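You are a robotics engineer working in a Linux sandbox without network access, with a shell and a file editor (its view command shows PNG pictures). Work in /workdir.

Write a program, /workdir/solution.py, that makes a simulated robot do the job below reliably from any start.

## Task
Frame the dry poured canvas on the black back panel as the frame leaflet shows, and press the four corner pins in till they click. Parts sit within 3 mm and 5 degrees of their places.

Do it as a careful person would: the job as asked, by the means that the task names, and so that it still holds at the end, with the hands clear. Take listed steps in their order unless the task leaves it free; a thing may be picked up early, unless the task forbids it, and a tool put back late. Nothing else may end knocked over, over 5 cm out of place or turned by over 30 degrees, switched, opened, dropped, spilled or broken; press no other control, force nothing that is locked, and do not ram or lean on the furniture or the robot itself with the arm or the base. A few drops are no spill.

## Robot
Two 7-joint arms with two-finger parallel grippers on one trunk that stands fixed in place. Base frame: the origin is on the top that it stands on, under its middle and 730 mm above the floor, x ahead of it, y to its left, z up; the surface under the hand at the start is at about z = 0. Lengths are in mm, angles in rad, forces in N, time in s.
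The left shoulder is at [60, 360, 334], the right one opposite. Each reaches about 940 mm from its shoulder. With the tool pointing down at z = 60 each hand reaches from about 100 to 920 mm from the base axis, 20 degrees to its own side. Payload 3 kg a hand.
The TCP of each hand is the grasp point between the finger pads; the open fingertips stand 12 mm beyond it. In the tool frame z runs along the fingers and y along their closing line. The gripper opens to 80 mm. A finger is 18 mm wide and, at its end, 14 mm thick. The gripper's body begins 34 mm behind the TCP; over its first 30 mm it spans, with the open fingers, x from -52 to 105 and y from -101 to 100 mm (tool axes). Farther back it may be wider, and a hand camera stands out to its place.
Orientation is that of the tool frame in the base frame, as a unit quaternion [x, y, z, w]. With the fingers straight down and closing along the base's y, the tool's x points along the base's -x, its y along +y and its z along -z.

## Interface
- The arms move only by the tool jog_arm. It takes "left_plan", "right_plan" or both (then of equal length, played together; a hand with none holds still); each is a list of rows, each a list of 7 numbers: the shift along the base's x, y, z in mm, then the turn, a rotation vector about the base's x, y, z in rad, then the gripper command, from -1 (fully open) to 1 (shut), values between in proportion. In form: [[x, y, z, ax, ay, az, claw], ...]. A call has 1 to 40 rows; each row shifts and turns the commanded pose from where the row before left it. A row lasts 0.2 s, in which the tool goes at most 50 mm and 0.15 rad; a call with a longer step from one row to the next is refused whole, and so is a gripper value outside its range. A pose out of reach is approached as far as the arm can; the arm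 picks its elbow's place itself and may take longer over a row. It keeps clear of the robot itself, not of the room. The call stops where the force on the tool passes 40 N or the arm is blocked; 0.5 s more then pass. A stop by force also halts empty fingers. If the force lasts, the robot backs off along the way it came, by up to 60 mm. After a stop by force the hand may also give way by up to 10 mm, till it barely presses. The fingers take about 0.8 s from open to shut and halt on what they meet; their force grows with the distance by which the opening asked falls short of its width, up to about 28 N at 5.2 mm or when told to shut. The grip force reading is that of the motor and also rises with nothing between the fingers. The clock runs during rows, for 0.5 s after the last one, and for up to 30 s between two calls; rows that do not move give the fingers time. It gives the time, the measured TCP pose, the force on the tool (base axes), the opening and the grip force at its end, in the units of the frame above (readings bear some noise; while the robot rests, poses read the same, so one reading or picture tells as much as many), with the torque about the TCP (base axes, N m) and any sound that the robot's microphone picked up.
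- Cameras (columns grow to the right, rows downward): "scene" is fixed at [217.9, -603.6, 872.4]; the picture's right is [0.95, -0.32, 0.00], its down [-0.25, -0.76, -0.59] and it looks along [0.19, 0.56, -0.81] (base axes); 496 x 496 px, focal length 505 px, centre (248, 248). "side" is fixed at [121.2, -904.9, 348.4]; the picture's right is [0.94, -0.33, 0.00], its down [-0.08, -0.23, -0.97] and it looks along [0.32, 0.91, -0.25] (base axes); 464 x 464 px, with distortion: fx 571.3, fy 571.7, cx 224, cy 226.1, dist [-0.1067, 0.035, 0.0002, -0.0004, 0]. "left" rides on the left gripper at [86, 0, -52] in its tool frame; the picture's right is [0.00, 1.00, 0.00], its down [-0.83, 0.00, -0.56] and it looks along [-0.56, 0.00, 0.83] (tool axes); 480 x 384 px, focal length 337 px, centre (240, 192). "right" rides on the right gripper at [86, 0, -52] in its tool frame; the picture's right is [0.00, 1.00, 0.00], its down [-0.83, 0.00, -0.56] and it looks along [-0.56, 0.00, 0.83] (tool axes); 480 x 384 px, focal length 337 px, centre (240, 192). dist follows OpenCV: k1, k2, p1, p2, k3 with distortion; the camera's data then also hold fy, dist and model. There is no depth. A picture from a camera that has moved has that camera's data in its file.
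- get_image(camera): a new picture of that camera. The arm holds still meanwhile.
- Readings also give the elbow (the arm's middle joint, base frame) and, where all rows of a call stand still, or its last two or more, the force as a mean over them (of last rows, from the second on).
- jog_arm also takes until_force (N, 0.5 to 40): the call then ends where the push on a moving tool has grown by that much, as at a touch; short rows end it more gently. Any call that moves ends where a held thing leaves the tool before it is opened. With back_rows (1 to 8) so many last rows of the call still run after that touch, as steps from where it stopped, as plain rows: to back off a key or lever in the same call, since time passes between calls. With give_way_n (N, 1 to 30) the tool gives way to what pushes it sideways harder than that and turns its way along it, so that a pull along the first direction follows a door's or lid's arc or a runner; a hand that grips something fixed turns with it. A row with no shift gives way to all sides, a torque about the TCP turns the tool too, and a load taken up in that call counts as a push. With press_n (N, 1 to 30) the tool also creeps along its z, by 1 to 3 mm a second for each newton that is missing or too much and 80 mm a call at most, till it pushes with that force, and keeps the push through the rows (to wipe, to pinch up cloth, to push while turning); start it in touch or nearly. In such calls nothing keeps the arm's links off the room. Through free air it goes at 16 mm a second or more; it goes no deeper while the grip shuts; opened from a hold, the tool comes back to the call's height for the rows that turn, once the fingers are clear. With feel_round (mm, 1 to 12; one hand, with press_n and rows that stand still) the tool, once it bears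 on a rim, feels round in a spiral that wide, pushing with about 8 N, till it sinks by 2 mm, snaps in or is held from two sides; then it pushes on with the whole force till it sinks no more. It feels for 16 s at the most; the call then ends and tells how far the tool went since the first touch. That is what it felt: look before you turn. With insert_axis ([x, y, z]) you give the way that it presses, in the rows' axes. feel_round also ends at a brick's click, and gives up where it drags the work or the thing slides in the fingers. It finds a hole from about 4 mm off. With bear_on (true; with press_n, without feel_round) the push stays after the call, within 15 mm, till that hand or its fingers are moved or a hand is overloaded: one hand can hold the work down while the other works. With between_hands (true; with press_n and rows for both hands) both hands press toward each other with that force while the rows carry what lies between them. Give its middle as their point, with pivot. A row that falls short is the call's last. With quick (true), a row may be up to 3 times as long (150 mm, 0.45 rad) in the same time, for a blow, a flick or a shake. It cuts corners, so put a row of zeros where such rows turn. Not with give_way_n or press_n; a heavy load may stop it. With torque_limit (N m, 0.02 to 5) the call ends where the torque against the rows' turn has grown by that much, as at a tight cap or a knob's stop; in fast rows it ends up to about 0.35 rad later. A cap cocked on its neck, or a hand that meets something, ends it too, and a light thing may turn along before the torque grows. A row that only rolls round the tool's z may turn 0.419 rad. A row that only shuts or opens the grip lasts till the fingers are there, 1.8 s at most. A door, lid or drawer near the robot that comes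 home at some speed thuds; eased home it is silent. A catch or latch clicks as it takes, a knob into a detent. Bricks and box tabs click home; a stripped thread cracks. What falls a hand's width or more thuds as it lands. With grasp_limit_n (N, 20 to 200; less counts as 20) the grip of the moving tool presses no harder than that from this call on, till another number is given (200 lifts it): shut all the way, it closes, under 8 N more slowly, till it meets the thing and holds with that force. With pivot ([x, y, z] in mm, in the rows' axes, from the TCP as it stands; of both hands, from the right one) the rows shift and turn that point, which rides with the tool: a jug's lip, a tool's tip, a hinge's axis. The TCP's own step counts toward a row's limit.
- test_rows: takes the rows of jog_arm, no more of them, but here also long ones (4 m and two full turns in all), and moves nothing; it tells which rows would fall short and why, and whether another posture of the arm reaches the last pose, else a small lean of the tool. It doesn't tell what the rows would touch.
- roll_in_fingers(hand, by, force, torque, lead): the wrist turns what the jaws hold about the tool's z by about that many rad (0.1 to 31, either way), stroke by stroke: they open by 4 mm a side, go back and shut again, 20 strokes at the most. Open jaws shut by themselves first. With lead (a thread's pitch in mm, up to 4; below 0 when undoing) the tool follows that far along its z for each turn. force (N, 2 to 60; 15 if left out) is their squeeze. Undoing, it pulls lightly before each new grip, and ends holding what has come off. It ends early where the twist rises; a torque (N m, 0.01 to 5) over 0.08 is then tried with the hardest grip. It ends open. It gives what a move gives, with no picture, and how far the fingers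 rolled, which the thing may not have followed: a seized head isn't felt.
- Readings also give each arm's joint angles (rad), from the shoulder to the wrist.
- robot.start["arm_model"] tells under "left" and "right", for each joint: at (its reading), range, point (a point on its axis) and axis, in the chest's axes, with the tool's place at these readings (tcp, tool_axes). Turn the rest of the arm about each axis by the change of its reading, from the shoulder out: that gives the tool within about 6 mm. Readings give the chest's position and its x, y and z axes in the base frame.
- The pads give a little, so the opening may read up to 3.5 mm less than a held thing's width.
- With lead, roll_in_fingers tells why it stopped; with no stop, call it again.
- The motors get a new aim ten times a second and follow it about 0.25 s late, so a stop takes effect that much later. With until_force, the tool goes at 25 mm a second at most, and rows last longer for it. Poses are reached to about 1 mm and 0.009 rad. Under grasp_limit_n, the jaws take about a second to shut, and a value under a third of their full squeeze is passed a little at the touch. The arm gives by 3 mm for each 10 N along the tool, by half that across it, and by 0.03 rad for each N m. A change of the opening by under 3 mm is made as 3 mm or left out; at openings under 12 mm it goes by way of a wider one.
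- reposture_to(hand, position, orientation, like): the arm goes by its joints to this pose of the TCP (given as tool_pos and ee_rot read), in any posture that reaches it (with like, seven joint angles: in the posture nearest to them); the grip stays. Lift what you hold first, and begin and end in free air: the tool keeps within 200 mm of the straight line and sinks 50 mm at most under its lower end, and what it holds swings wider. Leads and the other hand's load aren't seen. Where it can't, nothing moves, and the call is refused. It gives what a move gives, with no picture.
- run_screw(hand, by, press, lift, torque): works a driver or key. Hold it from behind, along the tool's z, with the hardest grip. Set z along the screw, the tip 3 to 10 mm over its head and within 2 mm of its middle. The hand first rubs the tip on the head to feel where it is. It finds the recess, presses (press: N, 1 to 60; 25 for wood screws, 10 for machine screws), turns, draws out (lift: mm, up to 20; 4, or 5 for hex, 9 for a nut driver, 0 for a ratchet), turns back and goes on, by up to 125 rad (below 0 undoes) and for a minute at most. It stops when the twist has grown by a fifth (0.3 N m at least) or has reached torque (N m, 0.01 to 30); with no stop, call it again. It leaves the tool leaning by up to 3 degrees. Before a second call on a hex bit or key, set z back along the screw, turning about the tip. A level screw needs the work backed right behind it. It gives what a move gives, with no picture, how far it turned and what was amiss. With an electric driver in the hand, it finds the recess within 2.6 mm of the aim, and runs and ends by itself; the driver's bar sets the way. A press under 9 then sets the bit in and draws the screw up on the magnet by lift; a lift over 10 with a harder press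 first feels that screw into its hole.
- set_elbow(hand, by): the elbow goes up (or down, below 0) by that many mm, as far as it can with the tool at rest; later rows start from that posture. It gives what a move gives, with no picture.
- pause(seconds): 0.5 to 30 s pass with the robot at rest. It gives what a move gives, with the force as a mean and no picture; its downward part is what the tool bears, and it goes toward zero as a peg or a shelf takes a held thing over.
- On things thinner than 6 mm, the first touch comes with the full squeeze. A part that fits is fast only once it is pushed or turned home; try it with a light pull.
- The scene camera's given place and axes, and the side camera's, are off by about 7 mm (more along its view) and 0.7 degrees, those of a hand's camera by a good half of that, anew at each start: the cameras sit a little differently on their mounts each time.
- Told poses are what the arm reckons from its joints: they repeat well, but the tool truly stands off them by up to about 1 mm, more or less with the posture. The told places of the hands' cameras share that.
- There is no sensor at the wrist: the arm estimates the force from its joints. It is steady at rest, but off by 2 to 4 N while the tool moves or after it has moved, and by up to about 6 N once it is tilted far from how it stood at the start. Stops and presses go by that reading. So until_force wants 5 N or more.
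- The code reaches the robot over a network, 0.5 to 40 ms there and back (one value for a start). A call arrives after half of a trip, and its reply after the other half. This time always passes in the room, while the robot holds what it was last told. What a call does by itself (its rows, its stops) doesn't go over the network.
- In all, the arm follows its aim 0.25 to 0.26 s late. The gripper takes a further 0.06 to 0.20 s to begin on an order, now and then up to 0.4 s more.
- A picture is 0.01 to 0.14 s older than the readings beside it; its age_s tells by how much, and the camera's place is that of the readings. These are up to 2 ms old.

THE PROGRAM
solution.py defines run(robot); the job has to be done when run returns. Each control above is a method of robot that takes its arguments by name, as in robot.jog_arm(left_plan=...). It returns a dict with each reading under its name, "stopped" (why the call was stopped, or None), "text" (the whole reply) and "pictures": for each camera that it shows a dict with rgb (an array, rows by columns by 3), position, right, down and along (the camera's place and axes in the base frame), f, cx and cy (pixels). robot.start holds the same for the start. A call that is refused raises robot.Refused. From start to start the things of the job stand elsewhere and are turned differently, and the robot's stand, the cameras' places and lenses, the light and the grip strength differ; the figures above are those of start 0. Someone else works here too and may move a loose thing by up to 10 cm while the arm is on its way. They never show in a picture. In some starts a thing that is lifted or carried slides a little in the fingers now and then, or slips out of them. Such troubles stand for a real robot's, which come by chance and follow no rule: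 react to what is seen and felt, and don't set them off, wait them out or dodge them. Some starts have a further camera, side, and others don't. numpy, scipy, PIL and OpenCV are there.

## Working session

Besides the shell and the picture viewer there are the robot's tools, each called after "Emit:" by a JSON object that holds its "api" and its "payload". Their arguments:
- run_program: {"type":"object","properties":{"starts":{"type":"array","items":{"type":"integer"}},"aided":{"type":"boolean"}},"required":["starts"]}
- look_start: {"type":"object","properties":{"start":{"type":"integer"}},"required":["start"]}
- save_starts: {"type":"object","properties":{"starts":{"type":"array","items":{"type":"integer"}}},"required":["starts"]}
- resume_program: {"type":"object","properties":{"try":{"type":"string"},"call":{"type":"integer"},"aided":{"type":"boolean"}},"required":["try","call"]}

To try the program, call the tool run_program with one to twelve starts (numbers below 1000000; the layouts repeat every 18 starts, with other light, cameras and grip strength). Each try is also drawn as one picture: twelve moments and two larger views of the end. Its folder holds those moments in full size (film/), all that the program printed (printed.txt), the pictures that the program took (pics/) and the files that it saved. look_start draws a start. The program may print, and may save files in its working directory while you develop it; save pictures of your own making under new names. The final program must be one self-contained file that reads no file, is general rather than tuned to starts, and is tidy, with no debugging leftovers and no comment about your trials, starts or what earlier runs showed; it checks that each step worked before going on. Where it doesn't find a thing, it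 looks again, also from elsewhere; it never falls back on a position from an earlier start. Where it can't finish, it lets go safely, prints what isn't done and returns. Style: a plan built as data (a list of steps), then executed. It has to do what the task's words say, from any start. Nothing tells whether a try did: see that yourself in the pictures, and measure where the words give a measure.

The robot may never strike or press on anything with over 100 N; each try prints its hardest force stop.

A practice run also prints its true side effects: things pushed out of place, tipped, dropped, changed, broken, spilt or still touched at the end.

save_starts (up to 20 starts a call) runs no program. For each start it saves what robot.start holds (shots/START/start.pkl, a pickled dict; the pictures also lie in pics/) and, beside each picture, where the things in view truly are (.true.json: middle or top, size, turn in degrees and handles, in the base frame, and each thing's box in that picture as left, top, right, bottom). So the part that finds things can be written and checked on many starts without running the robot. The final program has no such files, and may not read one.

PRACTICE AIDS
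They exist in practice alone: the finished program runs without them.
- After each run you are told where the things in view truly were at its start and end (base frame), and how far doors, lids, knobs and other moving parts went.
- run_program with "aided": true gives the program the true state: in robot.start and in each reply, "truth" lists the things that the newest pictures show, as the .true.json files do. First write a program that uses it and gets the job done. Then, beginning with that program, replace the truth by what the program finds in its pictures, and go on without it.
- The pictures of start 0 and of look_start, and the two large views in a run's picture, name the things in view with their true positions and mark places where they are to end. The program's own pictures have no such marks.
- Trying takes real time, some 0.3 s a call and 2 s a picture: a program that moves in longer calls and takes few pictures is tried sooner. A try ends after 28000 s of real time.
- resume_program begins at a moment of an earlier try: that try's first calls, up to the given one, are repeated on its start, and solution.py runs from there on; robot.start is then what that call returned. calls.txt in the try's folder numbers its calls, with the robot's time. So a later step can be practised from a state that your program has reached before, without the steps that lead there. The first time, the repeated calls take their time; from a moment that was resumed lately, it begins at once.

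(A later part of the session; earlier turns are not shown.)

```bash
cd /workdir && cat src/f_room.py src/g_shop.py src/h_grips.py
```

```text
# ---------------------------------------------------------------------------------------------
# Keeping clear of things.
# ---------------------------------------------------------------------------------------------

class Relief:
    """The height of whatever stands on the table, on a grid of 1 mm."""

    CORNER, CELLS = np.array([-100, -750]), np.array([850, 1550])

    def __init__(self, boxes, under=None):
        self.heights = under.heights.copy() if under else np.zeros(self.CELLS, np.float32)
        self.wider = {0: self.heights}
        for B, half in boxes:
            reach = abs(B[:2, :3]) @ half
            (x0, y0), (x1, y1) = self.cells(B[:2, 3] - reach), self.cells(B[:2, 3] + reach) + 1
            x, y = np.ogrid[x0:x1, y0:y1]
            x, y = x + (self.CORNER[0] - B[0, 3]), y + (self.CORNER[1] - B[1, 3])
            top, bottom = np.inf, -np.inf
            for (a, b, c), h in zip(B[:3, :3].T, half):
                c = math.copysign(max(abs(c), 1e-6), c)
                middle = -(a * x + b * y) / c
                top, bottom = np.minimum(top, middle + h / abs(c)), np.maximum(bottom, middle - h / abs(c))
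            window = self.heights[x0:x1, y0:y1]
            window[:] = np.maximum(window, np.where(top >= bottom, top + B[2, 3], 0))

    def cells(self, points):
        return np.clip(np.rint(points[..., :2] - self.CORNER), 0, self.CELLS - 1).astype(np.intp)

    def widened(self, margin):
        """The heights with everything made wider by the margin (below 0: narrower)."""
        if margin not in self.wider:
            step = min(margin, 4)
            disc = np.hypot(*np.ogrid[-abs(step):abs(step) + 1, -abs(step):abs(step) + 1]) <= abs(step) + 0.3
            spread = cv2.dilate if margin > 0 else cv2.erode
            self.wider[margin] = spread(self.widened(margin - step), disc.astype(np.uint8))
        return self.wider[margin]

    def under(self, points, margin=0):
        return self.widened(margin)[tuple(np.moveaxis(self.cells(points), -1, 0))]

    def headroom(self, clouds, *margins):
        """How far each cloud of points stays above everything, widened by each of the margins."""
        cells = self.cells(clouds)
        cells = cells[..., 0] * self.CELLS[1] + cells[..., 1]
        return [(clouds[..., 2] - self.widened(margin).ravel()[cells]).min(-1) for margin in margins]


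def clouds_at(poses, points):
    return points @ poses[:, :3, :3].transpose(0, 2, 1) + poses[:, None, :3, 3]


HAND_SKIN = skin(HAND_BOXES, 14)
OPEN_HAND_SKIN, SLIM_HAND_SKIN = (np.concatenate([HAND_SKIN, skin(finger_boxes(0, gap), 12)]) for gap in (FULL_OPENING, 45))
UNDERSIDE = np.concatenate([[-UP], circle(8)[0], unit(circle(8)[0] - UP)])


def link_clouds(chain, angles):
    """Points under the wrist and the forearm in many postures."""
    _, points, axes = chain.forward(angles)
    wrist, forearm, across = points[:, 4], points[:, 3] - points[:, 4], axes[:, 5]
    centres = [wrist + 60 * s * across for s in (-1, 0, 1)] + [wrist + k * forearm for k in (0.5, 0.8, 1)]
    centres += [wrist + 0.25 * forearm + 45 * s * across for s in BOTH]
    return (np.stack(centres, 1)[:, :, None] + 58 * UNDERSIDE).reshape(len(angles), -1, 3)


def tightness(relief, clouds, least, comfortable):
    """What it costs to be so near to things, given two (sideways, downward) margins in mm."""
    near, far = relief.headroom(clouds, least[0], comfortable[0])
    return np.where(near < least[1], np.inf, ramp(near, comfortable[1], least[1]) + ramp(far, least[1], -2))


def off_columns(clouds, arm, sides=BOTH):
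    """How far clouds of points stay out of the room that has to be free round an arm's own column
    (side 1) and the other one (side -1), and over the table under it."""
    away = np.min([np.linalg.norm(clouds[..., :2] - arm.chain.shoulder[:2] * (1, s), axis=2) for s in sides], 0)
    return (away - np.where(clouds[..., 2] < 2 * BALL_HEIGHT + 5, BALL_RADIUS - 3, 75)).min(1)


def posture_cost(arm, poses, angles, relief):
    """What it costs the arm to hold these poses in these postures; infinite where its links touch."""
    slack = np.minimum(angles - arm.chain.low, arm.chain.high - angles)[:, [3, 5, 6]].min(1)
    links, hand = link_clouds(arm.chain, angles), clouds_at(poses, HAND_SKIN[::3])
    away = np.minimum(off_columns(hand, arm), off_columns(links, arm, [-1]))
    cost = ramp(slack, 0.15, 0) + 1.5 * ramp(away, 28, 0) + tightness(relief, links, (4, 4), (20, 20))
    cost += 2 * ramp(angles[:, 3], 1.2, 0.5) + ramp(-arm.side * poses[:, 1, 3], 0, 500)
    cost += ramp(abs(angles[:, 5]), 0.3, 0.05) + 3 * ramp(np.linalg.norm(links[..., :2], axis=2).min(1), 120, 50)
    mishaps = sum((abs(poses - T)[:, :3, :3].max((1, 2)) < 0.3) * (abs(poses - T)[:, :2, 3].max(1) < 30)
                  for T in arm.shunned)
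    return np.where(away > 0, cost + 1.5 * mishaps ** 2, np.inf)


def reach_cost(arm, poses, relief):
    """The cost of the upright postures for these poses. A folded arm must still be able to lift."""
    angles, reached = arm.chain.solve(poses)
    folded = np.flatnonzero(reached & (angles[:, 3] > 2.75))
    if len(folded):
        reached[folded] = arm.chain.solve(shift(z=50) @ poses[folded], angles[folded])[1]
    return np.where(reached, posture_cost(arm, poses, angles, relief), np.inf)


# A hand leaves a pose and comes to one by way of a rung: a pose so much farther out and higher up.
RUNGS = np.array([(0, 0, 0), (0, 0, 25), (0, 0, 50), (50, 0, 50), (0, 0, 80), (40, 0, 80), (110, 0, 80),
                  (0, 0, 120), (60, 0, 120), (150, 0, 120), (0, 0, 170), (70, 0, 170), (180, 0, 170),
                  (0, 0, 230), (80, 0, 230), (200, 0, 230), (0, 0, 300), (100, 0, 300)])


def room_along(arm, postures, relief, *margins):
    """How far a hand with its load, and how far the arm's links stay above everything, for each of
    the margins and postures."""
    tools = arm.chain.forward(postures)[0]
    hand = np.array(relief.headroom(clouds_at(tools, OPEN_HAND_SKIN if arm.gap > 45 else SLIM_HAND_SKIN), *margins))
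    if arm.load:
        load = clouds_at(tools @ arm.hold, arm.load.shape.skin)
        hand = np.minimum(np.minimum(hand, relief.headroom(load, *margins)), off_columns(load, arm) - 5)
    return np.array([hand, relief.headroom(link_clouds(arm.chain, postures), *margins)])


def ladder(arm, T, angles, relief, refused):
    """The rungs that lead clear of a pose, as (cost, pose, posture)."""
    poses = np.array([shift(*rung) @ T for rung in RUNGS])
    postures, reached = arm.chain.solve(poses, angles)
    postures[0], reached[0] = angles, True
    costs = RUNGS.sum(1) / 100 + np.minimum(posture_cost(arm, poses, postures, relief), 5)
    costs += 2 * ramp(postures[:, 3], 2.6, 2.9) * ramp(postures[:, 1], -0.2, -0.7)
    costs += sum(6 * (np.linalg.norm(poses[:, :3, 3] - place, axis=1) < 35) for place in refused)
    for k in np.flatnonzero(reached):
        rooms = room_along(arm, postures_between(angles, postures[k]), relief, 2)[:, 0]
        if (rooms.min(1) > np.minimum(rooms[:, 0], 8) - 2).all():
            yield costs[k], poses[k], postures[k]


def route(arm, goal, relief, refused):
    """The corners of the way to a goal as (pose, posture), not near the refused places if possible."""
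    first, last = arm.reading("joint angles"), arm.chain.solve(goal[None])[0][0]
    pairs = itertools.product(ladder(arm, arm.aim, first, relief, refused), ladder(arm, goal, last, relief, refused))
    least, corners = np.inf, None
    for start, end in sorted(pairs, key=lambda pair: pair[0][0] + pair[1][0]):
        if start[0] + end[0] >= least:
            break
        near, far = room_along(arm, postures_between(start[2], end[2]), relief, 2, 12).min((0, 2))
        cost = start[0] + end[0] + 6 * ramp(far, 18, 0) + 6 * ramp(near, 18, 0)
        if near > 0 and cost < least:
            least, corners = cost, [rung[1:] for rung, T in ((start, arm.aim), (end, goal)) if (rung[1] != T).any()]
    if corners is None:
        raise Trouble(f"the {arm.name} arm has no clear way")
    return corners + [(goal, last)]


# ---------------------------------------------------------------------------------------------
# The workshop: the arms, what is known of the bench, and looking about.
# ---------------------------------------------------------------------------------------------

class Shop:
    def __init__(self, robot):
        self.robot, self.readings = robot, dict(robot.start)
        self.arms = [Arm(robot, self.readings, name, side) for name, side in (("right", -1), ("left", 1))]
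        self.right, self.left = self.arms
        self.bench, self.backdrop, self.scenery, self.parts, self.lost = None, [], [], [], []
        self.odds = {shape: 0.02 + 0.1 * inside(SPOTS, BOARD.boxes, 40) for shape in SEATS}
        self.ground = Relief([box((0, 750), (-750, 800), (0, 120)), box((480, 750), (-750, 800), (0, 270))])

    def furnish(self, leaflet_boxes):
        """Builds the relief of all that stays where it is."""
        columns = [b for arm in self.arms for b in placed(shift(*arm.chain.shoulder[:2]), COLUMN)]
        self.backdrop = leaflet_boxes + columns + MAST + placed(self.bench, LAUNDRY)
        self.scenery = self.backdrop + placed(self.bench, FIXTURES + PEG_BOXES)
        self.ground = Relief(self.scenery + placed(self.bench, WALLS))

    def boxes(self, *but):
        """The boxes of the parts that no hand holds, but for some."""
        skipped = [*but, *(arm.load for arm in self.arms)]
        return [b for part in self.parts if part not in skipped for b in part.boxes]

    def relief(self, *but):
        return Relief(self.boxes(*but), self.ground)

    def other(self, arm):
        return self.left if arm is self.right else self.right

    def room_for(self, arm):
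        """The relief that an arm has to keep clear of, with the other one if that is at work."""
        return Relief([] if self.other(arm).parked else self.other(arm).boxes, self.relief())

    def go(self, arm, goal):
        self.make_way(arm)
        self.travel(arm, goal)

    def make_way(self, arm):
        if not self.other(arm).load:
            self.park(self.other(arm))

    def travel(self, arm, goal):
        arm.goal, refused = goal, []
        if not arm.load and arm.gap < arm.opening - 2:
            arm.set_gap(arm.gap)
        for _ in range(4):
            corners = route(arm, goal, self.room_for(arm), refused)
            unreached = next((T for T, angles in corners if not arm.pass_to(T, angles)), None)
            if unreached is None:
                return
            refused.append(unreached[:3, 3])
        raise Trouble(f"the {arm.name} arm finds no way")

    def within_reach(self, arm, goal):
        """Whether a hand can be taken to a pose, the other one being out of the way."""
        self.make_way(arm)
        return arm.reaches(goal)

    def park(self, arm):
        if not arm.parked:
            self.travel(arm, arm.rest)

    def look(self, arm, T):
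        self.go(arm, T)
        return arm.look()

    def nearer_arm(self, place):
        return min(self.arms, key=lambda arm: np.linalg.norm(place - arm.chain.shoulder))

    def arm_at_work(self):
        return max(self.arms, key=lambda arm: math.dist(arm.aim[:3, 3], arm.rest[:3, 3]))

    def forget(self, part):
        """Gives a part up as lost. It is likely to be near, unless others were lost at that place."""
        doubts = sum(math.dist(part.place, place) < 30 for place in self.lost)
        away = np.linalg.norm(apply(self.bench, SPOTS)[:, :2] - part.place[:2], axis=1)
        self.odds[part.shape] += 0.3 ** doubts * np.exp(-(away / 130) ** 2)
        self.parts.remove(part)
        self.lost.append(part.place)

    def free_seats(self, shape):
        """The seats for a shape that no part has taken. A pin's seat goes by the rail that it is in."""
        seats = self.bench @ np.array(SEATS[shape])
        for rail in self.parts:
            if shape is PIN and rail.shape is UPPER_RAIL and rail.seated:
                for hole in apply(rail.T, [(-90, 0, 0), (90, 0, 0)]):
                    nearest = np.linalg.norm(seats[:, :3, 3] - hole, axis=1).argmin()
                    seats[nearest, :2, 3] += 0.7 * (hole - seats[nearest, :3, 3])[:2]
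        taken = [part.place for part in self.parts if part.shape is shape and part.seated]
        return [S for S in seats if all(math.dist(S[:3, 3], place) > 20 for place in taken)]

    def frame_before(self, shape):
        """The boxes that the parts will fill which go in before this shape."""
        earlier = itertools.takewhile(lambda other: other is not shape, SEATS)
        return [b for other in earlier for S in SEATS[other] for b in placed(self.bench @ S, other.boxes)]

    def missing(self, shapes):
        return sum(len(SEATS[shape]) for shape in shapes) - sum(part.shape in shapes for part in self.parts)

    def sight_parts(self, views):
        """Adds whatever the views show of the parts that are missing."""
        for lookalikes in LOOKALIKES:
            shapes = [shape for shape in lookalikes if self.missing([shape])]
            if shapes:
                for score, part in sighted(shapes, self.missing(shapes), views, self.bench, self.backdrop, self.relief(), self.parts):
                    if score > SURE and self.missing([part.shape]):
                        self.parts.append(part)


SURE = 0.62
LOOKALIKES = [[CANVAS], RAILS, [SPACER], [PIN]]
OVERVIEWS = [(330, 20), (330, -160), (330, 180), (440, 0)]
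PANEL_VIEWS = [(50, 20), (0, -5), (0, 34), (-100, 10)]


def survey(shop):
    """Finds the panel, the leaflet and the loose parts, and how the hands' cameras are mounted."""
    for x, y in OVERVIEWS:
        overview = shop.look(shop.right, looking_at((x, y, 0), 440, 0, CAMERA_LEAN))
        shop.bench = find_panel(overview)
        if shop.bench is not None:
            break
    else:
        raise Trouble("the back panel is not in sight")
    shop.furnish(placed(shop.bench, BEYOND_BOARD))
    of_panel, of_leaflet, of_board = [], [], [overview]
    for arm in shop.arms:
        middle = apply(shop.bench, (0, 0, PANEL_TOP))
        of_panel += [shop.look(arm, looking_at(middle, 240, yaw * arm.side, pitch)) for yaw, pitch in PANEL_VIEWS]
        of_leaflet.append(shop.look(arm, tool_pose(apply(shop.bench, (40, 70 * arm.side, 320)))))
        of_board += [shop.look(arm, looking_at(apply(shop.bench, (0, y * arm.side, 0)), 345, -90 * arm.side, 34))
                     for y in (100, 230, 355)]
    bench, agreement = calibrate(of_panel, shop.bench)
    if agreement < 0.4:
        raise Trouble("the pictures of the back panel do not agree")
    shop.bench = fit(BOARD, bench, of_board, (0, 0, 0, 0, 0, 1), placed(bench, PANEL.boxes))[1]
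    leaflet = find_leaflet(of_leaflet, shop.bench)
    shop.furnish(placed(shop.bench, BEYOND_BOARD) if leaflet is None else placed(leaflet, LEAFLET.boxes))
    shop.sight_parts(of_board + of_leaflet)


# ---------------------------------------------------------------------------------------------
# Choosing how to take a part and how to set it down. Costs are about 1 for each thing that is
# awkward, and infinite for what cannot be done.
# ---------------------------------------------------------------------------------------------

DIRECT, BY_THE_TABLE, BY_THE_OTHER_HAND, AWKWARD = 0.0, 4.0, 8.0, 10.5
LEAST_GAP, RELEASE_GAP = 2.5, 3.5
BATCH = 400


class Grips:
    """Ways to take a shape, as tool poses in its frame. Each row is a pose, the point that it
    grips, a cost, the detour that the part then makes to its seat, and by how many degrees the
    fingers may come askew."""

    def __init__(self, shape, rows):
        rows = [row for row in rows if not inside(apply(inverse(row[0]), shape.skin), HAND_BOXES, 3).any()]
        self.square, self.detours = np.array([row[0] for row in rows]), np.array([row[3] for row in rows])
        ways = [(shift(*point) @ turn("x", skew) @ shift(*-point) @ G, k, cost + abs(skew) / 12, abs(skew))
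                for k, (G, point, cost, _, most) in enumerate(rows) for skew in range(-most, most + 1, 10)]
        self.poses, self.rows, self.costs, self.skews = map(np.array, zip(*ways))
        self.widths = widths_across(shape, self.poses)


def widths_across(shape, grips):
    """How far the fingers must be open to come to these poses on a shape."""
    x, y, z = np.moveaxis(clouds_at(np.linalg.inv(grips), shape.skin), -1, 0)
    return 2 * (abs(y) * ((abs(x) < 11) & (z < FINGERTIP))).max(1)


def tips_at(frame, lean, depth):
    """The tool pose that leans in a frame with z up, with the fingers' lowest corner so deep."""
    corner = np.array([-9 * np.sign(lean), 0, FINGERTIP])
    return frame @ shift(z=-depth) @ turn("y", lean) @ DOWN @ shift(*-corner)


def in_own_view(points):
    """Which points of the tool's frame the hand's camera sees."""
    x, _, z = apply(turn("y", CAMERA_LEAN), points - CAMERA_PLACE).T
    return abs(x) < 0.53 * z


def bar_grips(shape, offsets, depths):
    """Across a bar, from above or from a side."""
    rows, length = [], shape.size[0]
    for roll, offset in itertools.product((0, 90, -90), sorted({s * x for x in offsets for s in BOTH})):
        points = apply(turn("x", -roll), shape.skin)
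        section = points[abs(points[:, 0] - offset) < 9]
        low, high = section.min(0), section.max(0)
        top = turn("x", roll) @ shift(offset, (low[1] + high[1]) / 2, high[2])
        for depth, flip, lean in itertools.product(depths, (0, 180), (-25, -18, -10, 0, 15, 30, 40)):
            G = tips_at(top @ turn("z", flip) @ shift(5 * np.sign(lean)), lean, depth)
            ends = apply(inverse(G), [(s * length / 2, 0, 0) for s in BOTH])
            cost = (lean / 35) ** 2 + (2.5 * offset / length) ** 2 + 0.7 * (not in_own_view(ends).any())
            detour = DIRECT
            if roll:
                leaves_room = offset * G[0, 0] > 0.22 * length and lean <= 0
                detour = BY_THE_OTHER_HAND + BY_THE_TABLE * (not leaves_room)
            rows.append((G, apply(top, (0, 0, -depth / 2)), cost + 0.5 * (depth < 12) + (depth < 6), detour, 40))
    return Grips(shape, rows)


LYING = turn("y", 83)


def pin_grips():
    """Round the head, round the shaft, or across the head's faces with the fingertips just short
    of the shaft. At a lean of 0 the fingers come from the pin's side, at 90 from beyond its head."""
    rows, head = [], 20 * UP
    for lean, flip in itertools.product((-55, -45, -35, -20, 0, 12, 24, 32, 39, 45, 52, 60, 70, 80, 90), (0, 180)):
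        frame = shift(*head) @ turn("y", 90 + lean) @ turn("z", flip)
        for x, z in ((0, 6.5), (0, 9), (0, 10.5), (-3.7, 7.9), (3.7, 7.9), (-5, 9), (5, 9)):
            cost = 0.1 * abs(x) + 0.15 * (z - 6.5)
            rows.append((frame @ shift(-x, 0, -z), head, cost, DIRECT if lean > 20 and not flip else BY_THE_TABLE, 20))
    for lean, flip, along in itertools.product((-25, -15, 0, 15, 30, 40), (0, 180), (5, -3, -10, -16)):
        G = tips_at(shift(z=along) @ inverse(LYING) @ turn("z", flip), lean, 3.2 + along / 8)
        rows.append((G, along * UP, 1 + (min(along, 0) / 11) ** 2, BY_THE_TABLE, 50))
    for lean, flip, aside in itertools.product(range(-48, 49, 12), (90, -90), (-5, 0, 5)):
        frame = shift(*head) @ turn("z", lean) @ turn("y", 90) @ turn("z", flip)
        rows.append((frame @ shift(aside, 0, -FINGERTIP - 3.6), head, 1.2 + abs(aside) / 8 + abs(lean) / 48, BY_THE_TABLE, 10))
    return Grips(PIN, rows)


GRIPS = {SPACER: bar_grips(SPACER, (0, 20, 37, 62, 69), (13, 8)), PIN: pin_grips(),
         LOWER_RAIL: bar_grips(LOWER_RAIL, (0, 24, 42, 60), (5, 7, 14)),
         UPPER_RAIL: bar_grips(UPPER_RAIL, (0, 24, 42, 60), (5, 7, 14))}

# How far above its seat a part first meets something, and from how far above it may be let go.
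FIRST_MEETS = {SPACER: PEG_HEIGHT, LOWER_RAIL: PEG_HEIGHT, UPPER_RAIL: 19.0, PIN: 40.0}
MOST_DROP = {SPACER: 3.0, LOWER_RAIL: 5.0, UPPER_RAIL: 5.0, PIN: 26.0}


def alike(shape, poses):
    """The poses, and all others in which a shape fills the same room."""
    spins = np.array([turn("z", a) for a in range(0, 360, 15 if shape is PIN else 90 if shape is CANVAS else 180)])
    return (np.array(poses)[:, None] @ spins).reshape(-1, 4, 4)


def ways_in(shape, seats):
    """The poses in which a part may be brought to the seats. A rail leans outwards about its
    underside, so that it is on its pegs before the inner finger comes down to the canvas."""
    if shape in RAILS:
        seats = [S @ shift(0, 0.4, -17) @ turn("x", lean) @ shift(z=17) for S in seats for lean in (3.5, 7, 11)]
    return alike(shape, seats)


def finger_clouds(poses, widths, gap):
    points = skin(finger_boxes(0, 2 * gap), 5)
    sides = np.repeat(BOTH, len(points) // 2)[:, None] * [0, 0.5, 0]
    return clouds_at(poses, points + np.reshape(widths, (-1, 1, 1)) * sides)


def summed(costs, *stages):
    """Adds to the costs what each stage gives for the indices of the cases that are still open."""
    costs = np.array(costs, float)
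    for stage in stages:
        hopeful = np.flatnonzero(np.isfinite(costs))
        for k in range(0, len(hopeful), BATCH):
            costs[hopeful[k:k + BATCH]] += stage(hopeful[k:k + BATCH])
    return costs


def lean_costs(poses):
    return np.where(poses[:, 2, 2] < -0.25, 0.5 * (1 + poses[:, 2, 2]), np.inf)


def hand_costs(arms, poses, relief, costs=0.0):
    """Adds what it costs each arm to bring its hand to these poses, the fingers aside."""
    costs = summed(costs + lean_costs(poses),
                   lambda k: tightness(relief, clouds_at(poses[k], HAND_SKIN), (2, 1.5), (10, 10)))
    return np.array([summed(costs, lambda k: reach_cost(arm, poses[k], relief)) for arm in arms])


def pick_costs(arms, poses, widths, relief):
    """What it costs each arm to put its fingers round a part at these tool poses."""
    def fingers(k):
        near, far = relief.headroom(finger_clouds(poses[k], widths[k], LEAST_GAP), 1, 4)
        return np.where(near < 0.7, np.inf, 0.7 * ramp(near, 2, 0.7) + ramp(far, 0.7, -2))

    return hand_costs(arms, poses, relief, summed(lean_costs(poses), fingers))


def landings(arms, shape, grips, targets, relief, most_drop):
    """For each arm, grip and target pose of a part, the cost of letting it go there; and for each
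    grip and target, how far above the target the hand has to stay."""
    poses = (targets[None] @ grips[:, None]).reshape(-1, 4, 4)
    widths = np.repeat(widths_across(shape, grips), len(targets))

    def needed(k):
        return np.maximum(0.7 - relief.headroom(finger_clouds(poses[k], widths[k], RELEASE_GAP), 1)[0],
                          4 - relief.headroom(clouds_at(poses[k], HAND_SKIN), 3)[0]).clip(0)

    drops = summed(np.where(np.isfinite(lean_costs(poses)), 0, np.inf), needed)
    poses[:, 2, 3] += np.minimum(drops, most_drop)
    costs = hand_costs(arms, poses, relief, np.where(drops > most_drop, np.inf, (drops / most_drop) ** 2))
    return costs.reshape(len(arms), len(grips), -1), drops.reshape(len(grips), -1)


Pick = collections.namedtuple("Pick", "cost part arm grip square width detour")


def picks_for(arms, part, seats, relief, most=np.inf):
    """Yields different ways to take a part that is to go to one of the seats, cheapest first."""
    grips, spins = GRIPS[part.shape], np.eye(4)[None]
    if part.shape is PIN:
        spins = alike(PIN, spins) if part.T[2, 2] > 0.9 else np.array([turn("z", a) for a in (0, -10, 10)])
    poses = (spins[:, None] @ grips.poses).reshape(-1, 4, 4)
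    rows, widths, skews, own_costs = (np.tile(a, len(spins)) for a in (grips.rows, grips.widths, grips.skews, grips.costs))
    if any(math.dist(S[:3, 3], part.place) < 12 for S in seats):
        own_costs = np.where(skews, np.inf, own_costs)
    detours = np.maximum(grips.detours[rows], BY_THE_TABLE * ((skews > 10) | (not len(seats))))
    least = own_costs + detours
    order = np.argsort(least)[:(least < most).sum()]
    costs, detours = np.full((len(arms), len(poses)), np.inf), np.tile(detours, (len(arms), 1))
    hands, spent = clouds_at(poses, np.array([(0, 0, -150), (100, 0, -60)])), np.zeros(costs.shape, bool)
    seating = {}
    for first in range(0, len(order), BATCH):
        batch, rest = order[first:first + BATCH], order[first + BATCH:]
        costs[:, batch] = pick_costs(arms, part.T @ poses[batch], widths[batch], relief) + own_costs[batch]
        direct = batch[np.isfinite(costs[:, batch].min(0)) & (detours[0, batch] == DIRECT)]
        new = sorted(set(rows[direct]) - set(seating))
        if new:
            onward, _ = landings(arms, part.shape, grips.square[new], ways_in(part.shape, seats), relief, MOST_DROP[part.shape])
            seating.update(zip(new, np.minimum(onward.min(2), BY_THE_TABLE).T))
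        for k in direct:
            detours[:, k] = seating[rows[k]]
        costs[:, batch] += detours[:, batch]
        costs[spent] = np.inf
        while costs.min() < least[rest].min(initial=most):
            a, k = np.unravel_index(costs.argmin(), costs.shape)
            square = spins[k // len(grips.rows)] @ grips.square[rows[k]]
            yield Pick(costs[a, k], part, arms[a], poses[k], square, widths[k], detours[a, k])
            spent[a] |= abs(hands - hands[k]).max((1, 2)) < 15
            costs[spent] = np.inf


def pick_cost(arms, part, seats, relief, most):
    """The cost of the best way to take a part, or the most that matters."""
    return next((pick.cost for pick in picks_for(arms, part, seats, relief, most)), most)
```

```bash
cd /workdir && cat src/i_skills.py
```

```text
# ---------------------------------------------------------------------------------------------
# Looking closely.
# ---------------------------------------------------------------------------------------------

MOST_LOOKS = 20


def two_views(shop, arm, points, distance, boxes):
    """Two pictures of these points from different sides, each where the boxes hide few of them."""
    shop.make_way(arm)
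    middle, relief = points.mean(0), shop.room_for(arm)
    poses = np.array([looking_at(middle, distance * k, yaw, pitch)
                      for k in (1, 1.3, 1.8) for yaw in range(0, 360, 20) for pitch in (-15, 5, 20, 34, 55)])
    eyes = clouds_at(poses, CAMERA_PLACE[None])[:, 0]
    sights = eyes - middle
    costs = summed(2 * np.log(np.linalg.norm(sights, axis=1) / distance),
                   lambda k: tightness(relief, clouds_at(poses[k], OPEN_HAND_SKIN), (10, 20), (25, 40)))
    costs = summed(hand_costs([arm], poses, relief, costs)[0],
                   lambda k: [4 * hidden(eye, points, boxes).mean() for eye in eyes[k]])
    arm.gap, views = FULL_OPENING, []
    while len(views) < 2 and np.isfinite(costs.min()):
        turns = [np.linalg.norm(step_between(arm.aim, T)[3:]) for T in poses]
        k = np.argmin(costs + 0.3 * np.array(turns))
        costs[k] = np.inf
        if shop.within_reach(arm, poses[k]):
            views.append(shop.look(arm, poses[k]))
            costs += 5 * ramp(unit(sights) @ unit(sights[k]), 0.8, 0.95)
    return views


def close_views(shop, arm, shape, T, boxes):
    return two_views(shop, arm, apply(T, shape.core[::2]), 150 + 0.45 * max(shape.size), boxes)


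def search(shop, shape):
    """Looks for the missing parts of a shape, each time where one is likeliest to lie unseen."""
    relief, boxes, odds = shop.relief(), shop.scenery + shop.boxes(), shop.odds[shape]
    spots = apply(shop.bench, SPOTS)
    spots[:, 2] = relief.under(spots) + 6
    odds[spots[:, 2] > 80] = 0
    near = np.linalg.norm(spots[::7, None] - spots, axis=2) < 90
    for _ in range(MOST_LOOKS):
        patch = near[np.argmax(near @ odds)]
        points = spots[patch][np.argsort(-odds[patch])[:60]]
        odds[patch] *= 0.5
        views = two_views(shop, shop.nearer_arm(points[0]), points, 270, boxes)
        for view in views:
            odds[view.shows(spots, boxes) & (np.linalg.norm(view.project(spots) - view.centre, axis=1) < 170)] *= 0.35
        if views:
            shop.sight_parts(views)
        if not shop.missing([shape]):
            return
    raise Stuck(f"a {shape.name} is nowhere to be seen")


def floor_of(shop, part):
    """The relief of what a loose part may rest on, or None for one that sits on pegs or in a hole."""
    if part.shape is PIN and part.T[2, 2] > 0.9 or misfit(shop, part) < 22:
        return None
    return shop.relief(*(other for other in shop.parts if other.place[2] >= part.place[2]))


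def apart(shape, A, B):
    """How far any point of a shape is at pose A from where it is at pose B."""
    points = np.array([TIP, -TIP]) if shape is PIN else shape.skin
    return np.linalg.norm(apply(A, points) - apply(B, points), axis=1).max()


def nearest_seat(shop, part):
    return min(alike(part.shape, shop.bench @ np.array(SEATS[part.shape])), key=lambda S: apart(part.shape, S, part.T))


def misfit(shop, part):
    return apart(part.shape, nearest_seat(shop, part), part.T)


def lose(shop, part, why):
    shop.forget(part)
    raise Trouble(f"a {part.shape.name} {why}")


def inspect(shop, arm, part):
    """Measures where a part is, from close by."""
    boxes = shop.scenery + shop.boxes(part)
    views = close_views(shop, arm, part.shape, part.T, boxes)
    guesses = [part.T]
    if part.shape is CANVAS:
        level = shift(*part.place[:2], SEATS[CANVAS][0][2, 3] + 5) @ turn("z", heading(part.T[:3, 0]))
        guesses += [level @ turn("z", a) @ shift(5) @ turn("y", 4.5) @ turn("z", -a) for a in (0, 90, 180, 270)]
    found = [settled([(part.shape, T) for T in guesses], views, boxes, floor_of(shop, part))]
    if found[0][0] < SURE and views:
        others = [other for other in shop.parts if other is not part]
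        anew = sighted([part.shape], 1, views, shop.bench, shop.backdrop, shop.relief(part), others)
        found += [(score, seen) for score, seen in anew if score > SURE]
    score, seen = max(found, key=lambda pair: pair[0])
    if score < 0.45:
        lose(shop, part, "is not where it was")
    part.T = seen.T


def last_look(shop, part, *arms):
    """Measures once more, from just above it, where on the level a part is, if it can be seen."""
    steep, views, boxes = abs(part.T[2, :3]) > 0.7, [arm.look() for arm in arms], shop.scenery + shop.boxes(part)
    if colour_share(part.shape, part.T, views, boxes)[1] < 0.25:
        return
    score, T = fit(part.shape, part.T, views, np.r_[3 * ~steep, 3 * steep], boxes, (12, 8, 5, 3, 2, 2))
    if score < 0.3 or math.dist(T[:3, 3], part.place) > 4:
        lose(shop, part, "has been moved")
    part.T = T


def look_at_load(shop, arm):
    """Measures how a part sits in the fingers. Gives the picture."""
    view, part = arm.look(), arm.load
    closing = abs(arm.hold[1, :3]) > 0.7
    spread = np.r_[np.where(closing, 0.7, 2), np.where(closing, 4, 1.5)]
    anchors = [TIP, HEAD] if part.shape is PIN else [apply(inverse(arm.hold), 6 * UP)]
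    score, T = fit(part.shape, arm.T @ arm.hold, [view], spread, shop.boxes(), (16, 12, 8, 5, 3, 2, 2), anchors=anchors)
    if score > 0.3:
        arm.hold = inverse(arm.T) @ T
    part.T = arm.T @ arm.hold
    return view


# ---------------------------------------------------------------------------------------------
# Taking parts and setting them down.
# ---------------------------------------------------------------------------------------------

def hover_over(shop, T, height):
    """The tool pose above T whose fingers are that far above all that is near them."""
    (room,) = shop.relief().headroom(finger_clouds(T[None], 0, 20), 2)
    return shift(z=max(height - room[0], height)) @ T


def take(shop, pick):
    arm, part, relief = pick.arm, pick.part, shop.relief(pick.part)
    gaps = [gap for gap in (8, 6, 4.5, 3.5)
            if relief.headroom(finger_clouds((part.T @ pick.grip)[None], pick.width, gap), 3)[0] > 0.7]
    arm.gap = pick.width + 2 * max(gaps, default=LEAST_GAP)
    shop.go(arm, hover_over(shop, part.T @ pick.grip, 20))
    last_look(shop, part, arm)
    goal = part.T @ pick.grip
    arm.move(hover_over(shop, goal, 4), speed=8)
    if arm.touch(goal, 8, 3) and arm.T[2, 3] > goal[2, 3] + 1.2:
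        raise Trouble(f"the fingers met something beside a {part.shape.name}")
    miss = apply(inverse(arm.T), goal[:3, 3]) * (1, 0, 1)
    arm.set_gap(0)
    (width,) = widths_across(part.shape, pick.square[None])
    if not width - 4 < arm.opening < pick.width + 2:
        raise Trouble(f"the fingers missed a {part.shape.name}")
    arm.load, arm.hold = part, shift(*miss) @ inverse(pick.square)
    arm.move(shift(z=12) @ arm.aim, speed=4)
    arm.move(shift(z=25) @ arm.aim, speed=8)
    look_at_load(shop, arm)


def let_go(shop, arm):
    part = arm.load
    part.T = arm.T @ arm.hold
    arm.load = None
    arm.set_gap(arm.opening + 1 + 2 * RELEASE_GAP)
    arm.move(hover_over(shop, arm.aim, 20), speed=8)
    return part


def best_landing(shop, arm, targets, most_drop):
    """The best of the target poses for what a hand holds, and how far above it to let go; or None."""
    part, grip = arm.load, inverse(arm.hold)
    costs, drops = landings([arm], part.shape, grip[None], np.array(targets), shop.relief(), most_drop)
    for k in np.argsort(costs[0, 0])[:8]:
        if np.isfinite(costs[0, 0, k]) and shop.within_reach(arm, shift(z=drops[0, k]) @ targets[k] @ grip):
            return targets[k], drops[0, k]
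    return None


def resting_places(shop, arm):
    """Yields poses on level ground, well clear of the frame, for what a hand holds, as (cost, pose).
    A pin that cannot be laid flat is let go at a slant."""
    shape, grip, relief = arm.load.shape, inverse(arm.hold), shop.relief()
    spots = [(x, y) for x in range(-210, 121, 30) for y in range(-350, 351, 25) if max(abs(x), abs(y)) > 170]
    for slant in (0, -13, 13, -26, 26) if shape is PIN else (0,):
        stances = alike(PIN, [turn("y", slant) @ LYING]) if shape is PIN else np.array([turn("x", a) for a in (0, 90, -90)])
        stance = stances[np.argmin((stances @ grip)[:, 2, 2])]
        stance = shift(z=-apply(stance, shape.skin)[:, 2].min()) @ stance
        targets = np.array([shop.bench @ shift(x, y) @ turn("z", yaw) @ stance for x, y in spots for yaw in range(0, 360, 45)])
        clouds = clouds_at(targets, shape.skin[::3])
        low, near, far = relief.under(clouds, -6).min(1), relief.under(clouds, 12).max(1), relief.under(clouds, 40).max(1)
        targets[:, 2, 3] += low
        level = (near - low < 1) & (low < BOARD_TOP + 1) & (off_columns(clouds, arm) > 25)
        costs = np.where(level, ramp(far - low, 0, 30) + ramp(abs(targets[:, 1, 3] - shop.bench[1, 3]), 200, 600), np.inf)
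        costs = summed(costs, lambda k: landings([arm], shape, grip[None], targets[k], relief, 3)[0][0, 0])
        yield from ((costs[k] + abs(slant) / 13, targets[k]) for k in np.argsort(costs)[:np.isfinite(costs).sum()][:90:3])


def lay_down(shop, arm):
    """Lays what a hand holds where it is best to be taken again."""
    shape, options = arm.load.shape, []
    relief = Relief(shop.frame_before(shape), shop.relief())
    for cost, T in resting_places(shop, arm):
        best = min((total for total, _ in options), default=np.inf)
        if best - cost < 1.2 + 0.2 * len(options) + 0.8 * (shape is not PIN):
            break
        if shop.within_reach(arm, T @ inverse(arm.hold)):
            most = min(best - cost, BY_THE_OTHER_HAND + BY_THE_TABLE)
            options.append((cost + pick_cost(shop.arms, Part(shape, T), shop.free_seats(shape), relief, most), T))
    if not options:
        raise Trouble(f"there is no room to lay down a {shape.name}")
    target = min(options, key=lambda option: option[0])[1]
    shop.go(arm, shift(z=20) @ target @ inverse(arm.hold))
    look_at_load(shop, arm)
    goal = target @ inverse(arm.hold)
    arm.move(shift(z=6) @ goal, speed=6)
    arm.touch(shift(z=-1) @ goal, 6)
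    let_go(shop, arm).T = target


def crowding(relief, place):
    """How much stands round a place, from 0 to 1."""
    around = np.concatenate([radius * circle(24)[0] for radius in (25, 50, 90, 130)])
    return ramp(relief.under(place + around), BOARD_TOP, 100).mean()


def can_slide(points, way, relief, margin):
    (room,) = relief.headroom(points + np.linspace(0, 1, 24)[:, None, None] * way, margin)
    return room.min() > min(room[0], 0) - 2


def ways_out(part, relief):
    """Shifts, roughly along its length, over which a part can slide; the most helpful first."""
    along, ways = unit(part.T[:3, part.shape.long_axis] * (1, 1, 0)), []
    for angle, length in itertools.product((0, 20, -20, 180, 160, -160), (20, 45, 75)):
        way = length * apply(turn("z", angle), along)
        if can_slide(apply(part.T, part.shape.skin), way, relief, 1):
            ways.append((10 * crowding(relief, part.place + way) + length / 100, way))
    return [way for _, way in sorted(ways, key=lambda pair: pair[0])]


BLADES = [(60, 4), (30, 4), (45, 9), (28, 9), (34, 14), (26, 14), (22, 19), (16, 19), (15, 28)]
DRAWN_BACK = shift(-40)


def strokes_along(shop, pin, frame, length, relief):
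    """Ways to push a pin's head along the x axis of a frame on the ground under it, with the side of
    a lower rail whose +x end reaches so far beyond it and dips to the ground, as (cost, poses of
    the rail). The head rolls round the tip, and may so get past the rail's end or under the rail."""
    behind = apply(inverse(frame) @ pin.T, PIN.skin)[:, 0].min() - 16
    balls = np.array([[*arm.chain.shoulder[:2], BALL_HEIGHT] for arm in shop.arms])
    for side, (beyond, dip) in itertools.product(BOTH, BLADES):
        blade = shift(0, side * beyond, 2) @ turn("z", 90 * side) @ turn("y", dip) @ shift(-100, 0, 17)
        poses = np.array([frame @ shift(x) @ blade for x in np.linspace(behind, length - 17, 2 + length // 20)])
        clouds = clouds_at(poses, LOWER_RAIL.skin)
        if (relief.headroom(clouds, 3)[0].min() > 1
                and np.linalg.norm(clouds[:, :, None] - balls, axis=3).min() > BALL_RADIUS + 1.5):
            later = beyond + 45 * side * frame[:3, 1] @ pin.T[:3, 2]
            yield dip / 15 + 3 * ramp(min(beyond, later), 25, -15) + 3 * ramp(later * math.radians(dip), 9, 20), poses


def strokes(shop, pin):
    """Strokes that push a pin to where it can be taken, or at least farther into the open, as (cost, poses of the rail, shift of the
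    pin), cheapest first."""
    relief, head, ways, found = shop.relief(pin), apply(pin.T, HEAD), [], []
    for angle, length in itertools.product(range(0, 360, 10), (45, 75, 110, 160, 220)):
        frame = shift(*head[:2], relief.under(head)) @ turn("z", angle)
        way = length * frame[:3, 0]
        in_range = within(apply(inverse(shop.bench), head + way)[:2], SEARCHED + (15, -15))
        if in_range and can_slide(apply(frame, 8 * circle(8)[0]), way, relief, 3):
            ways.append((crowding(relief, head + way), way, list(strokes_along(shop, pin, frame, length, relief))))
    for crowded, way, options in sorted((way for way in ways if way[2]), key=lambda way: way[0])[:14]:
        later = pick_cost(shop.arms, Part(PIN, shift(*way) @ pin.T), [], relief, AWKWARD)
        if later < AWKWARD or crowded < 0.8 * crowding(relief, head):
            found += [(cost + later + 10 * crowded + np.linalg.norm(way) / 150, poses, way) for cost, poses in options]
    return sorted(found, key=lambda stroke: stroke[0])


def sweep(shop, pin):
    """Takes a loose lower rail by one end, and pushes a pin into the open with the other. Tells
    whether there was a way to do that."""
    grips, relief = GRIPS[LOWER_RAIL], shop.relief(pin)
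    grips = grips.square[(grips.detours == DIRECT) & (grips.square[:, 0, 3] < -35) & (grips.square[:, 2, 3] < 20)]
    widths = widths_across(LOWER_RAIL, grips)
    ends = [(rail, turn("z", a)) for rail in shop.parts if rail.shape is LOWER_RAIL and not rail.seated for a in (0, 180)]
    taking = np.array([pick_costs(shop.arms, rail.T @ spin @ grips, widths, shop.relief(rail)) for rail, spin in ends])
    for _, poses, way in strokes(shop, pin) if ends else ():
        costs = taking + np.max([hand_costs(shop.arms, T @ grips, relief) for T in poses[[0, len(poses) // 2, -1]]], 0)
        for e, a, g in zip(*np.unravel_index(np.argsort(costs, None)[:4], costs.shape)):
            (rail, spin), arm = ends[e], shop.arms[a]
            if costs[e, a, g] < 8 and all(shop.within_reach(arm, T @ grips[g]) for T in (rail.T @ spin, *poses[[0, -1]])):
                inspect(shop, arm, rail)
                take(shop, Pick(costs[e, a, g], rail, arm, spin @ grips[g], spin @ grips[g], widths[g], BY_THE_TABLE))
                shop.go(arm, shift(z=10) @ poses[0] @ DRAWN_BACK @ spin @ inverse(arm.hold))
                look_at_load(shop, arm)
                grip = spin @ inverse(arm.hold)
                if not arm.move(*np.array([poses[0] @ DRAWN_BACK, poses[0], poses[-1]]) @ grip, speed=5, until_force=12):
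                    pin.T = shift(*way) @ pin.T
                arm.move(shift(z=10) @ arm.aim @ inverse(grip) @ DRAWN_BACK @ grip, speed=5)
                look_at_load(shop, arm)
                lay_down(shop, arm)
                inspect(shop, arm, pin)
                return True
    return False


def drag(shop, part):
    """Presses shut fingertips on a part that cannot be gripped, and draws it towards the open."""
    shape, relief, own = part.shape, shop.relief(part), Relief(part.boxes)
    spots = part.place + np.outer((-0.42, -0.25, 0, 0.25, 0.42), part.T[:3, shape.long_axis] * max(shape.size))
    spots[:, 2] = own.under(spots, 1)
    frames = [shift(*spot) @ turn("z", yaw) for spot in spots for yaw in range(0, 360, 15)]
    poses = np.array([tips_at(frame, lean, 0) for frame in frames for lean in (-25, -15, 0, 20, 38)])
    on_top = own.headroom(finger_clouds(poses, 0, 0), 0)[0] > -2.5

    def costs_at(poses):
        (room,) = relief.headroom(finger_clouds(poses, 0, 0), 2)
        return hand_costs(shop.arms, poses, relief, np.where(on_top & (room > 2), 3 * (1 + poses[:, 2, 2]), np.inf))

    at_first = costs_at(poses)
    on_top &= np.isfinite(at_first.min(0))
    for way in ways_out(part, relief):
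        costs = at_first + costs_at(shift(*way / 2) @ poses) + costs_at(shift(*way) @ poses)
        for a, k in zip(*np.unravel_index(np.argsort(costs, None)[:6], costs.shape)):
            arm, spot = shop.arms[a], inverse(part.T) @ poses[k]
            if np.isfinite(costs[a, k]) and shop.within_reach(arm, poses[k]) and arm.reaches(shift(*way) @ poses[k]):
                arm.gap = 0
                shop.go(arm, hover_over(shop, poses[k], 20))
                last_look(shop, part, arm)
                arm.move(shift(z=5) @ part.T @ spot, speed=6)
                arm.touch(shift(z=-3) @ part.T @ spot, 6, 1.5)
                arm.move(shift(z=-2) @ arm.aim, speed=1)
                arm.touch(shift(*way) @ arm.aim, 15, 3)
                part.T = shift(*(arm.T - part.T @ spot)[:2, 3]) @ part.T
                arm.move(hover_over(shop, arm.T, 20), speed=8)
                return
    raise Trouble(f"there is no way to take a {shape.name}")


def hand_over(shop, giver):
    """Passes a bar that is held by its top and bottom to the other hand, which takes its sides.
    Tells whether there was room for that."""
    taker, part, own = shop.other(giver), giver.load, inverse(giver.hold)
    taken = placed(own, HAND_BOXES + finger_boxes(0, 60))
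    hand = np.concatenate([HAND_SKIN, skin(finger_boxes(0, 50), 6)])
    grips = [G for G, detour in zip(GRIPS[part.shape].square, GRIPS[part.shape].detours)
             if detour < BY_THE_OTHER_HAND and not any(inside(apply(G @ shift(z=z), hand), taken, 5).any() for z in (0, -20, -40))]
    ahead = 90 * giver.side * np.sign(own[0, 3])
    places = np.array([shift(x, 0, 300) @ turn("z", ahead + yaw) @ turn("x", math.copysign(roll, -own[1, 2]))
                       for x in (350, 420) for yaw in (-25, 0, 25) for roll in (35, 45, 55)])
    if not grips:
        return False
    costs = hand_costs([taker], (places[:, None] @ grips).reshape(-1, 4, 4), shop.relief()).reshape(len(places), -1)
    costs += hand_costs([giver], places @ own, shop.relief()).T + [abs(G[0, 3]) / 60 + G[2, 3] / 10 for G in grips]
    if not np.isfinite(costs.min()):
        return False
    place, grip = (options[k] for options, k in zip((places, grips), np.unravel_index(costs.argmin(), costs.shape)))
    shop.go(giver, place @ own)
    look_at_load(shop, giver)
    goal, taker.gap = part.T @ grip, 45
    shop.travel(taker, shift(0, 110 * taker.side) @ goal @ shift(z=-40))
    if not taker.move(goal @ shift(z=-40), goal, speed=5, until_force=10):
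        taker.set_gap(0)
    if abs(taker.opening - part.shape.size[1]) < 3:
        taker.load, taker.hold, giver.load = part, inverse(grip), None
    empty = giver if taker.load else taker
    empty.set_gap(55)
    empty.move(empty.aim @ shift(z=-40), shift(0, 110 * empty.side) @ empty.aim @ shift(z=-40), speed=10)
    shop.park(empty)
    if empty is taker:
        raise Trouble(f"a {part.shape.name} did not pass from hand to hand")
    look_at_load(shop, taker)
    return True


# ---------------------------------------------------------------------------------------------
# Putting parts in their seats.
# ---------------------------------------------------------------------------------------------

def spiral(count, lengthwise, crosswise):
    """Level offsets that cover the ground evenly from the middle outwards, about so far apart."""
    k = np.arange(count)
    return np.sqrt(k / np.pi)[:, None] * np.c_[lengthwise * np.sin(2.4 * k), crosswise * np.cos(2.4 * k), 0 * k]


def feel_in(arm, goal, offsets, rim, depth, force):
    """Lowers what a hand holds at one offset after another, till it sinks past the height of a rim
    on its way down to a depth. Both are heights above the goal. Tells whether it did."""
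    for offset in offsets:
        aim = shift(*offset) @ goal
        arm.move(shift(z=max(rim + 3 - (arm.aim - goal)[2, 3], 0)) @ arm.aim, shift(z=rim + 3) @ aim, speed=2)
        for _ in range(3):
            if not arm.touch(shift(z=depth) @ aim, force, 1.2) or (arm.T - goal)[2, 3] > rim - 0.8:
                break
        if (arm.T - goal)[2, 3] < (rim + depth) / 2:
            return True
    return False


def lower_pin(arm, target, drop):
    """Tells whether the pin went into its hole."""
    goal, rim = target @ inverse(arm.hold), FIRST_MEETS[PIN]
    offsets = apply(turn("z", heading(goal[:3, 1]) + 90), spiral(12, 2.9, 2.1))
    if not feel_in(arm, goal, offsets, rim, rim - 10, 6):
        return False
    arm.touch(shift(z=drop + 1 - (arm.aim - goal)[2, 3]) @ arm.aim, 14, 2)
    return True


def levelled(T):
    """The pose of a bar that is stood upright on the middle line of its underside."""
    return shift(*apply(T, -17 * UP) + 17 * UP) @ turn("z", heading(T[:3, 0]))


def edge_in(arm, target):
    """An upper rail only just fits between the lower ones, so its far end goes in first, a little
    outside the frame, and feels for its neighbour. Gives the target as that shows it to be, or None."""
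    grip = inverse(arm.hold)
    frame = levelled(target) @ turn("z", 180 * (grip[0, 3] > 0))
    outside = shift(*4 * unit(target[:2, 2])) @ target @ grip

    def at(x, z, dip):
        return frame @ shift(x + 80, 0, z - 17) @ turn("y", dip) @ shift(-80, 0, 17) @ inverse(frame) @ outside

    arm.move(at(-5, 25, 4), speed=3)
    if arm.touch(at(-5, 13, 4), 8) or not arm.touch(at(6, 13, 4), 7, 0.4):
        return None
    x = frame[:3, 0] @ (arm.aim - at(0, 13, 4))[:3, 3]
    if arm.touch(at(x, 12, 0), 9, 1.5):
        return None
    return shift(*(x - 1.3) * frame[:3, 0]) @ target


def lower_bar(shop, arm, target, drop):
    """Tells whether the bar went onto its pegs."""
    shape, offsets = arm.load.shape, spiral(16, 1.8, 1.4)
    if shape is UPPER_RAIL:
        target, offsets = edge_in(arm, target), spiral(10, 0.5, 1.7)
    if target is None:
        return False
    goal = target @ inverse(arm.hold)
    if not feel_in(arm, goal, apply(turn("z", heading(target[:3, 0])), offsets), PEG_HEIGHT, max(drop, 3), 9):
        return False
    arm.touch(shift(z=drop - 1.5 * (shape is SPACER) - (arm.aim - goal)[2, 3]) @ arm.aim, 9, 1.2)
    if shape in RAILS:
        upright = shift(*(arm.aim - goal)[:2, 3]) @ levelled(target) @ inverse(arm.hold)
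        arm.set_gap(arm.opening + 4.5)
        arm.move(hover_over(shop, upright, 1), speed=1.5)
    return True


def seat(shop, arm):
    """Takes what a hand holds to a free seat, and lets go once it is felt to have gone in. Tells
    whether a seat was within the hand's reach."""
    part, shape = arm.load, arm.load.shape
    for _ in range(2):
        landing = best_landing(shop, arm, ways_in(shape, shop.free_seats(shape)), MOST_DROP[shape])
        if landing is None:
            return False
        shop.go(arm, shift(z=FIRST_MEETS[shape] + 20) @ landing[0] @ inverse(arm.hold))
        look_at_load(shop, arm)
        landing = best_landing(shop, arm, landing[:1], MOST_DROP[shape] + 0.5)
        if landing and (lower_pin(arm, *landing) if shape is PIN else lower_bar(shop, arm, *landing)):
            let_go(shop, arm)
            part.T = shift(z=9 * (shape is PIN)) @ nearest_seat(shop, part)
            return True
        arm.move(shift(z=15) @ arm.aim, speed=3)
        look_at_load(shop, arm)
    raise Trouble(f"a {shape.name} does not go into its seat")


def press_pin(shop, pin):
    """Presses a pin home with shut fingertips, and feels how high its head then stands."""
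    hole = nearest_seat(shop, pin)
    poses = np.array([tool_pose(apply(hole, FINGERTIP * UP - TIP), yaw) for yaw in range(0, 360, 30)])
    costs = hand_costs(shop.arms, poses, shop.relief(pin)) + [[arm is not shop.arm_at_work()] for arm in shop.arms]
    a, k = np.unravel_index(costs.argmin(), costs.shape)
    arm, home = shop.arms[a], poses[k]
    arm.gap = 0
    shop.go(arm, shift(z=45) @ home)
    shop.readings["heard"] = ""
    for force, speed in ((6, 3), (18, 1.5), (26, 1.5), (34, 1.5)):
        arm.touch(shift(z=-0.4 * force - 4) @ home, force, speed)
        proud = arm.T[2, 3] - home[2, 3]
        if proud < -4 or proud < 1.5 and force > 6 and "snap" in shop.readings["heard"]:
            break
    arm.move(shift(z=45) @ home, speed=10)
    if proud < -4:
        lose(shop, pin, "is not in its hole")
    pin.T, pin.seated = shift(z=max(proud, 0)) @ hole, proud < 1.5


def lay_canvas(shop, canvas):
    """Squeezes the canvas between the open fingers of both hands and carries it onto the spacers.
    Its far side goes down first and is drawn against its spacer, so that the near side clears the other."""
    holds = {arm: tool_pose((0, 90 * arm.side, 5.5), -90 * arm.side) for arm in (shop.left, shop.right)}

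    def facing():
        return max(alike(CANVAS, [canvas.T]), key=lambda T: T[0, 0])

    def carry(*poses, speed, **options):
        return drive({arm: [T @ hold for T in poses] for arm, hold in holds.items()}, speed, **options)

    def between_hands():
        return np.mean([(arm.T @ inverse(hold))[:3, 3] for arm, hold in holds.items()], 0)

    shop.park(shop.right)
    for arm, hold in holds.items():
        arm.gap = FULL_OPENING
        shop.travel(arm, shift(40, 0, 110) @ facing() @ hold)
    last_look(shop, canvas, *holds)
    T = facing()
    carry(shift(z=30) @ T, speed=12)
    if carry(T, speed=5, until_force=8):
        raise Trouble("the fingers met something beside the canvas")
    drive({arm: [arm.aim] * 10 for arm in holds}, 5, exact=False, between_hands=True, press_n=15)
    if not 162 < math.dist(*(arm.T[:3, 3] for arm in holds)) < 173:
        raise Trouble("the hands missed the canvas")
    T = T @ shift(y=apply(inverse(T), between_hands())[1])
    holds = {arm: inverse(T) @ arm.aim for arm in holds}
    (seat_pose,) = shop.free_seats(CANVAS)
    carry(shift(z=10) @ T, speed=3)
    carry(shift(15, 0, 88 - T[2, 3]) @ T, shift(z=88 - seat_pose[2, 3]) @ seat_pose, shift(z=18) @ seat_pose, speed=10)
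    home = shift(*seat_pose[:3, 3] + 18 * UP - between_hands()) @ seat_pose
    way_in = [(4, 16, 5), (4, 8, 5), (-2, 8, 5), (-2, 4.5, 0), (0, 4, 0)]
    carry(*(home @ shift(x, 0, z) @ turn("y", dip) for x, z, dip in way_in), speed=1.5)
    carry(shift(z=-3) @ home, speed=1.5, until_force=8)
    drive({arm: [shift(0, 8 * arm.side) @ arm.aim, shift(0, 8 * arm.side, 25) @ arm.aim, shift(50, 8 * arm.side, 80) @ arm.aim]
           for arm in holds}, 8)
    canvas.T = seat_pose
    for arm in shop.arms:
        shop.park(arm)
```

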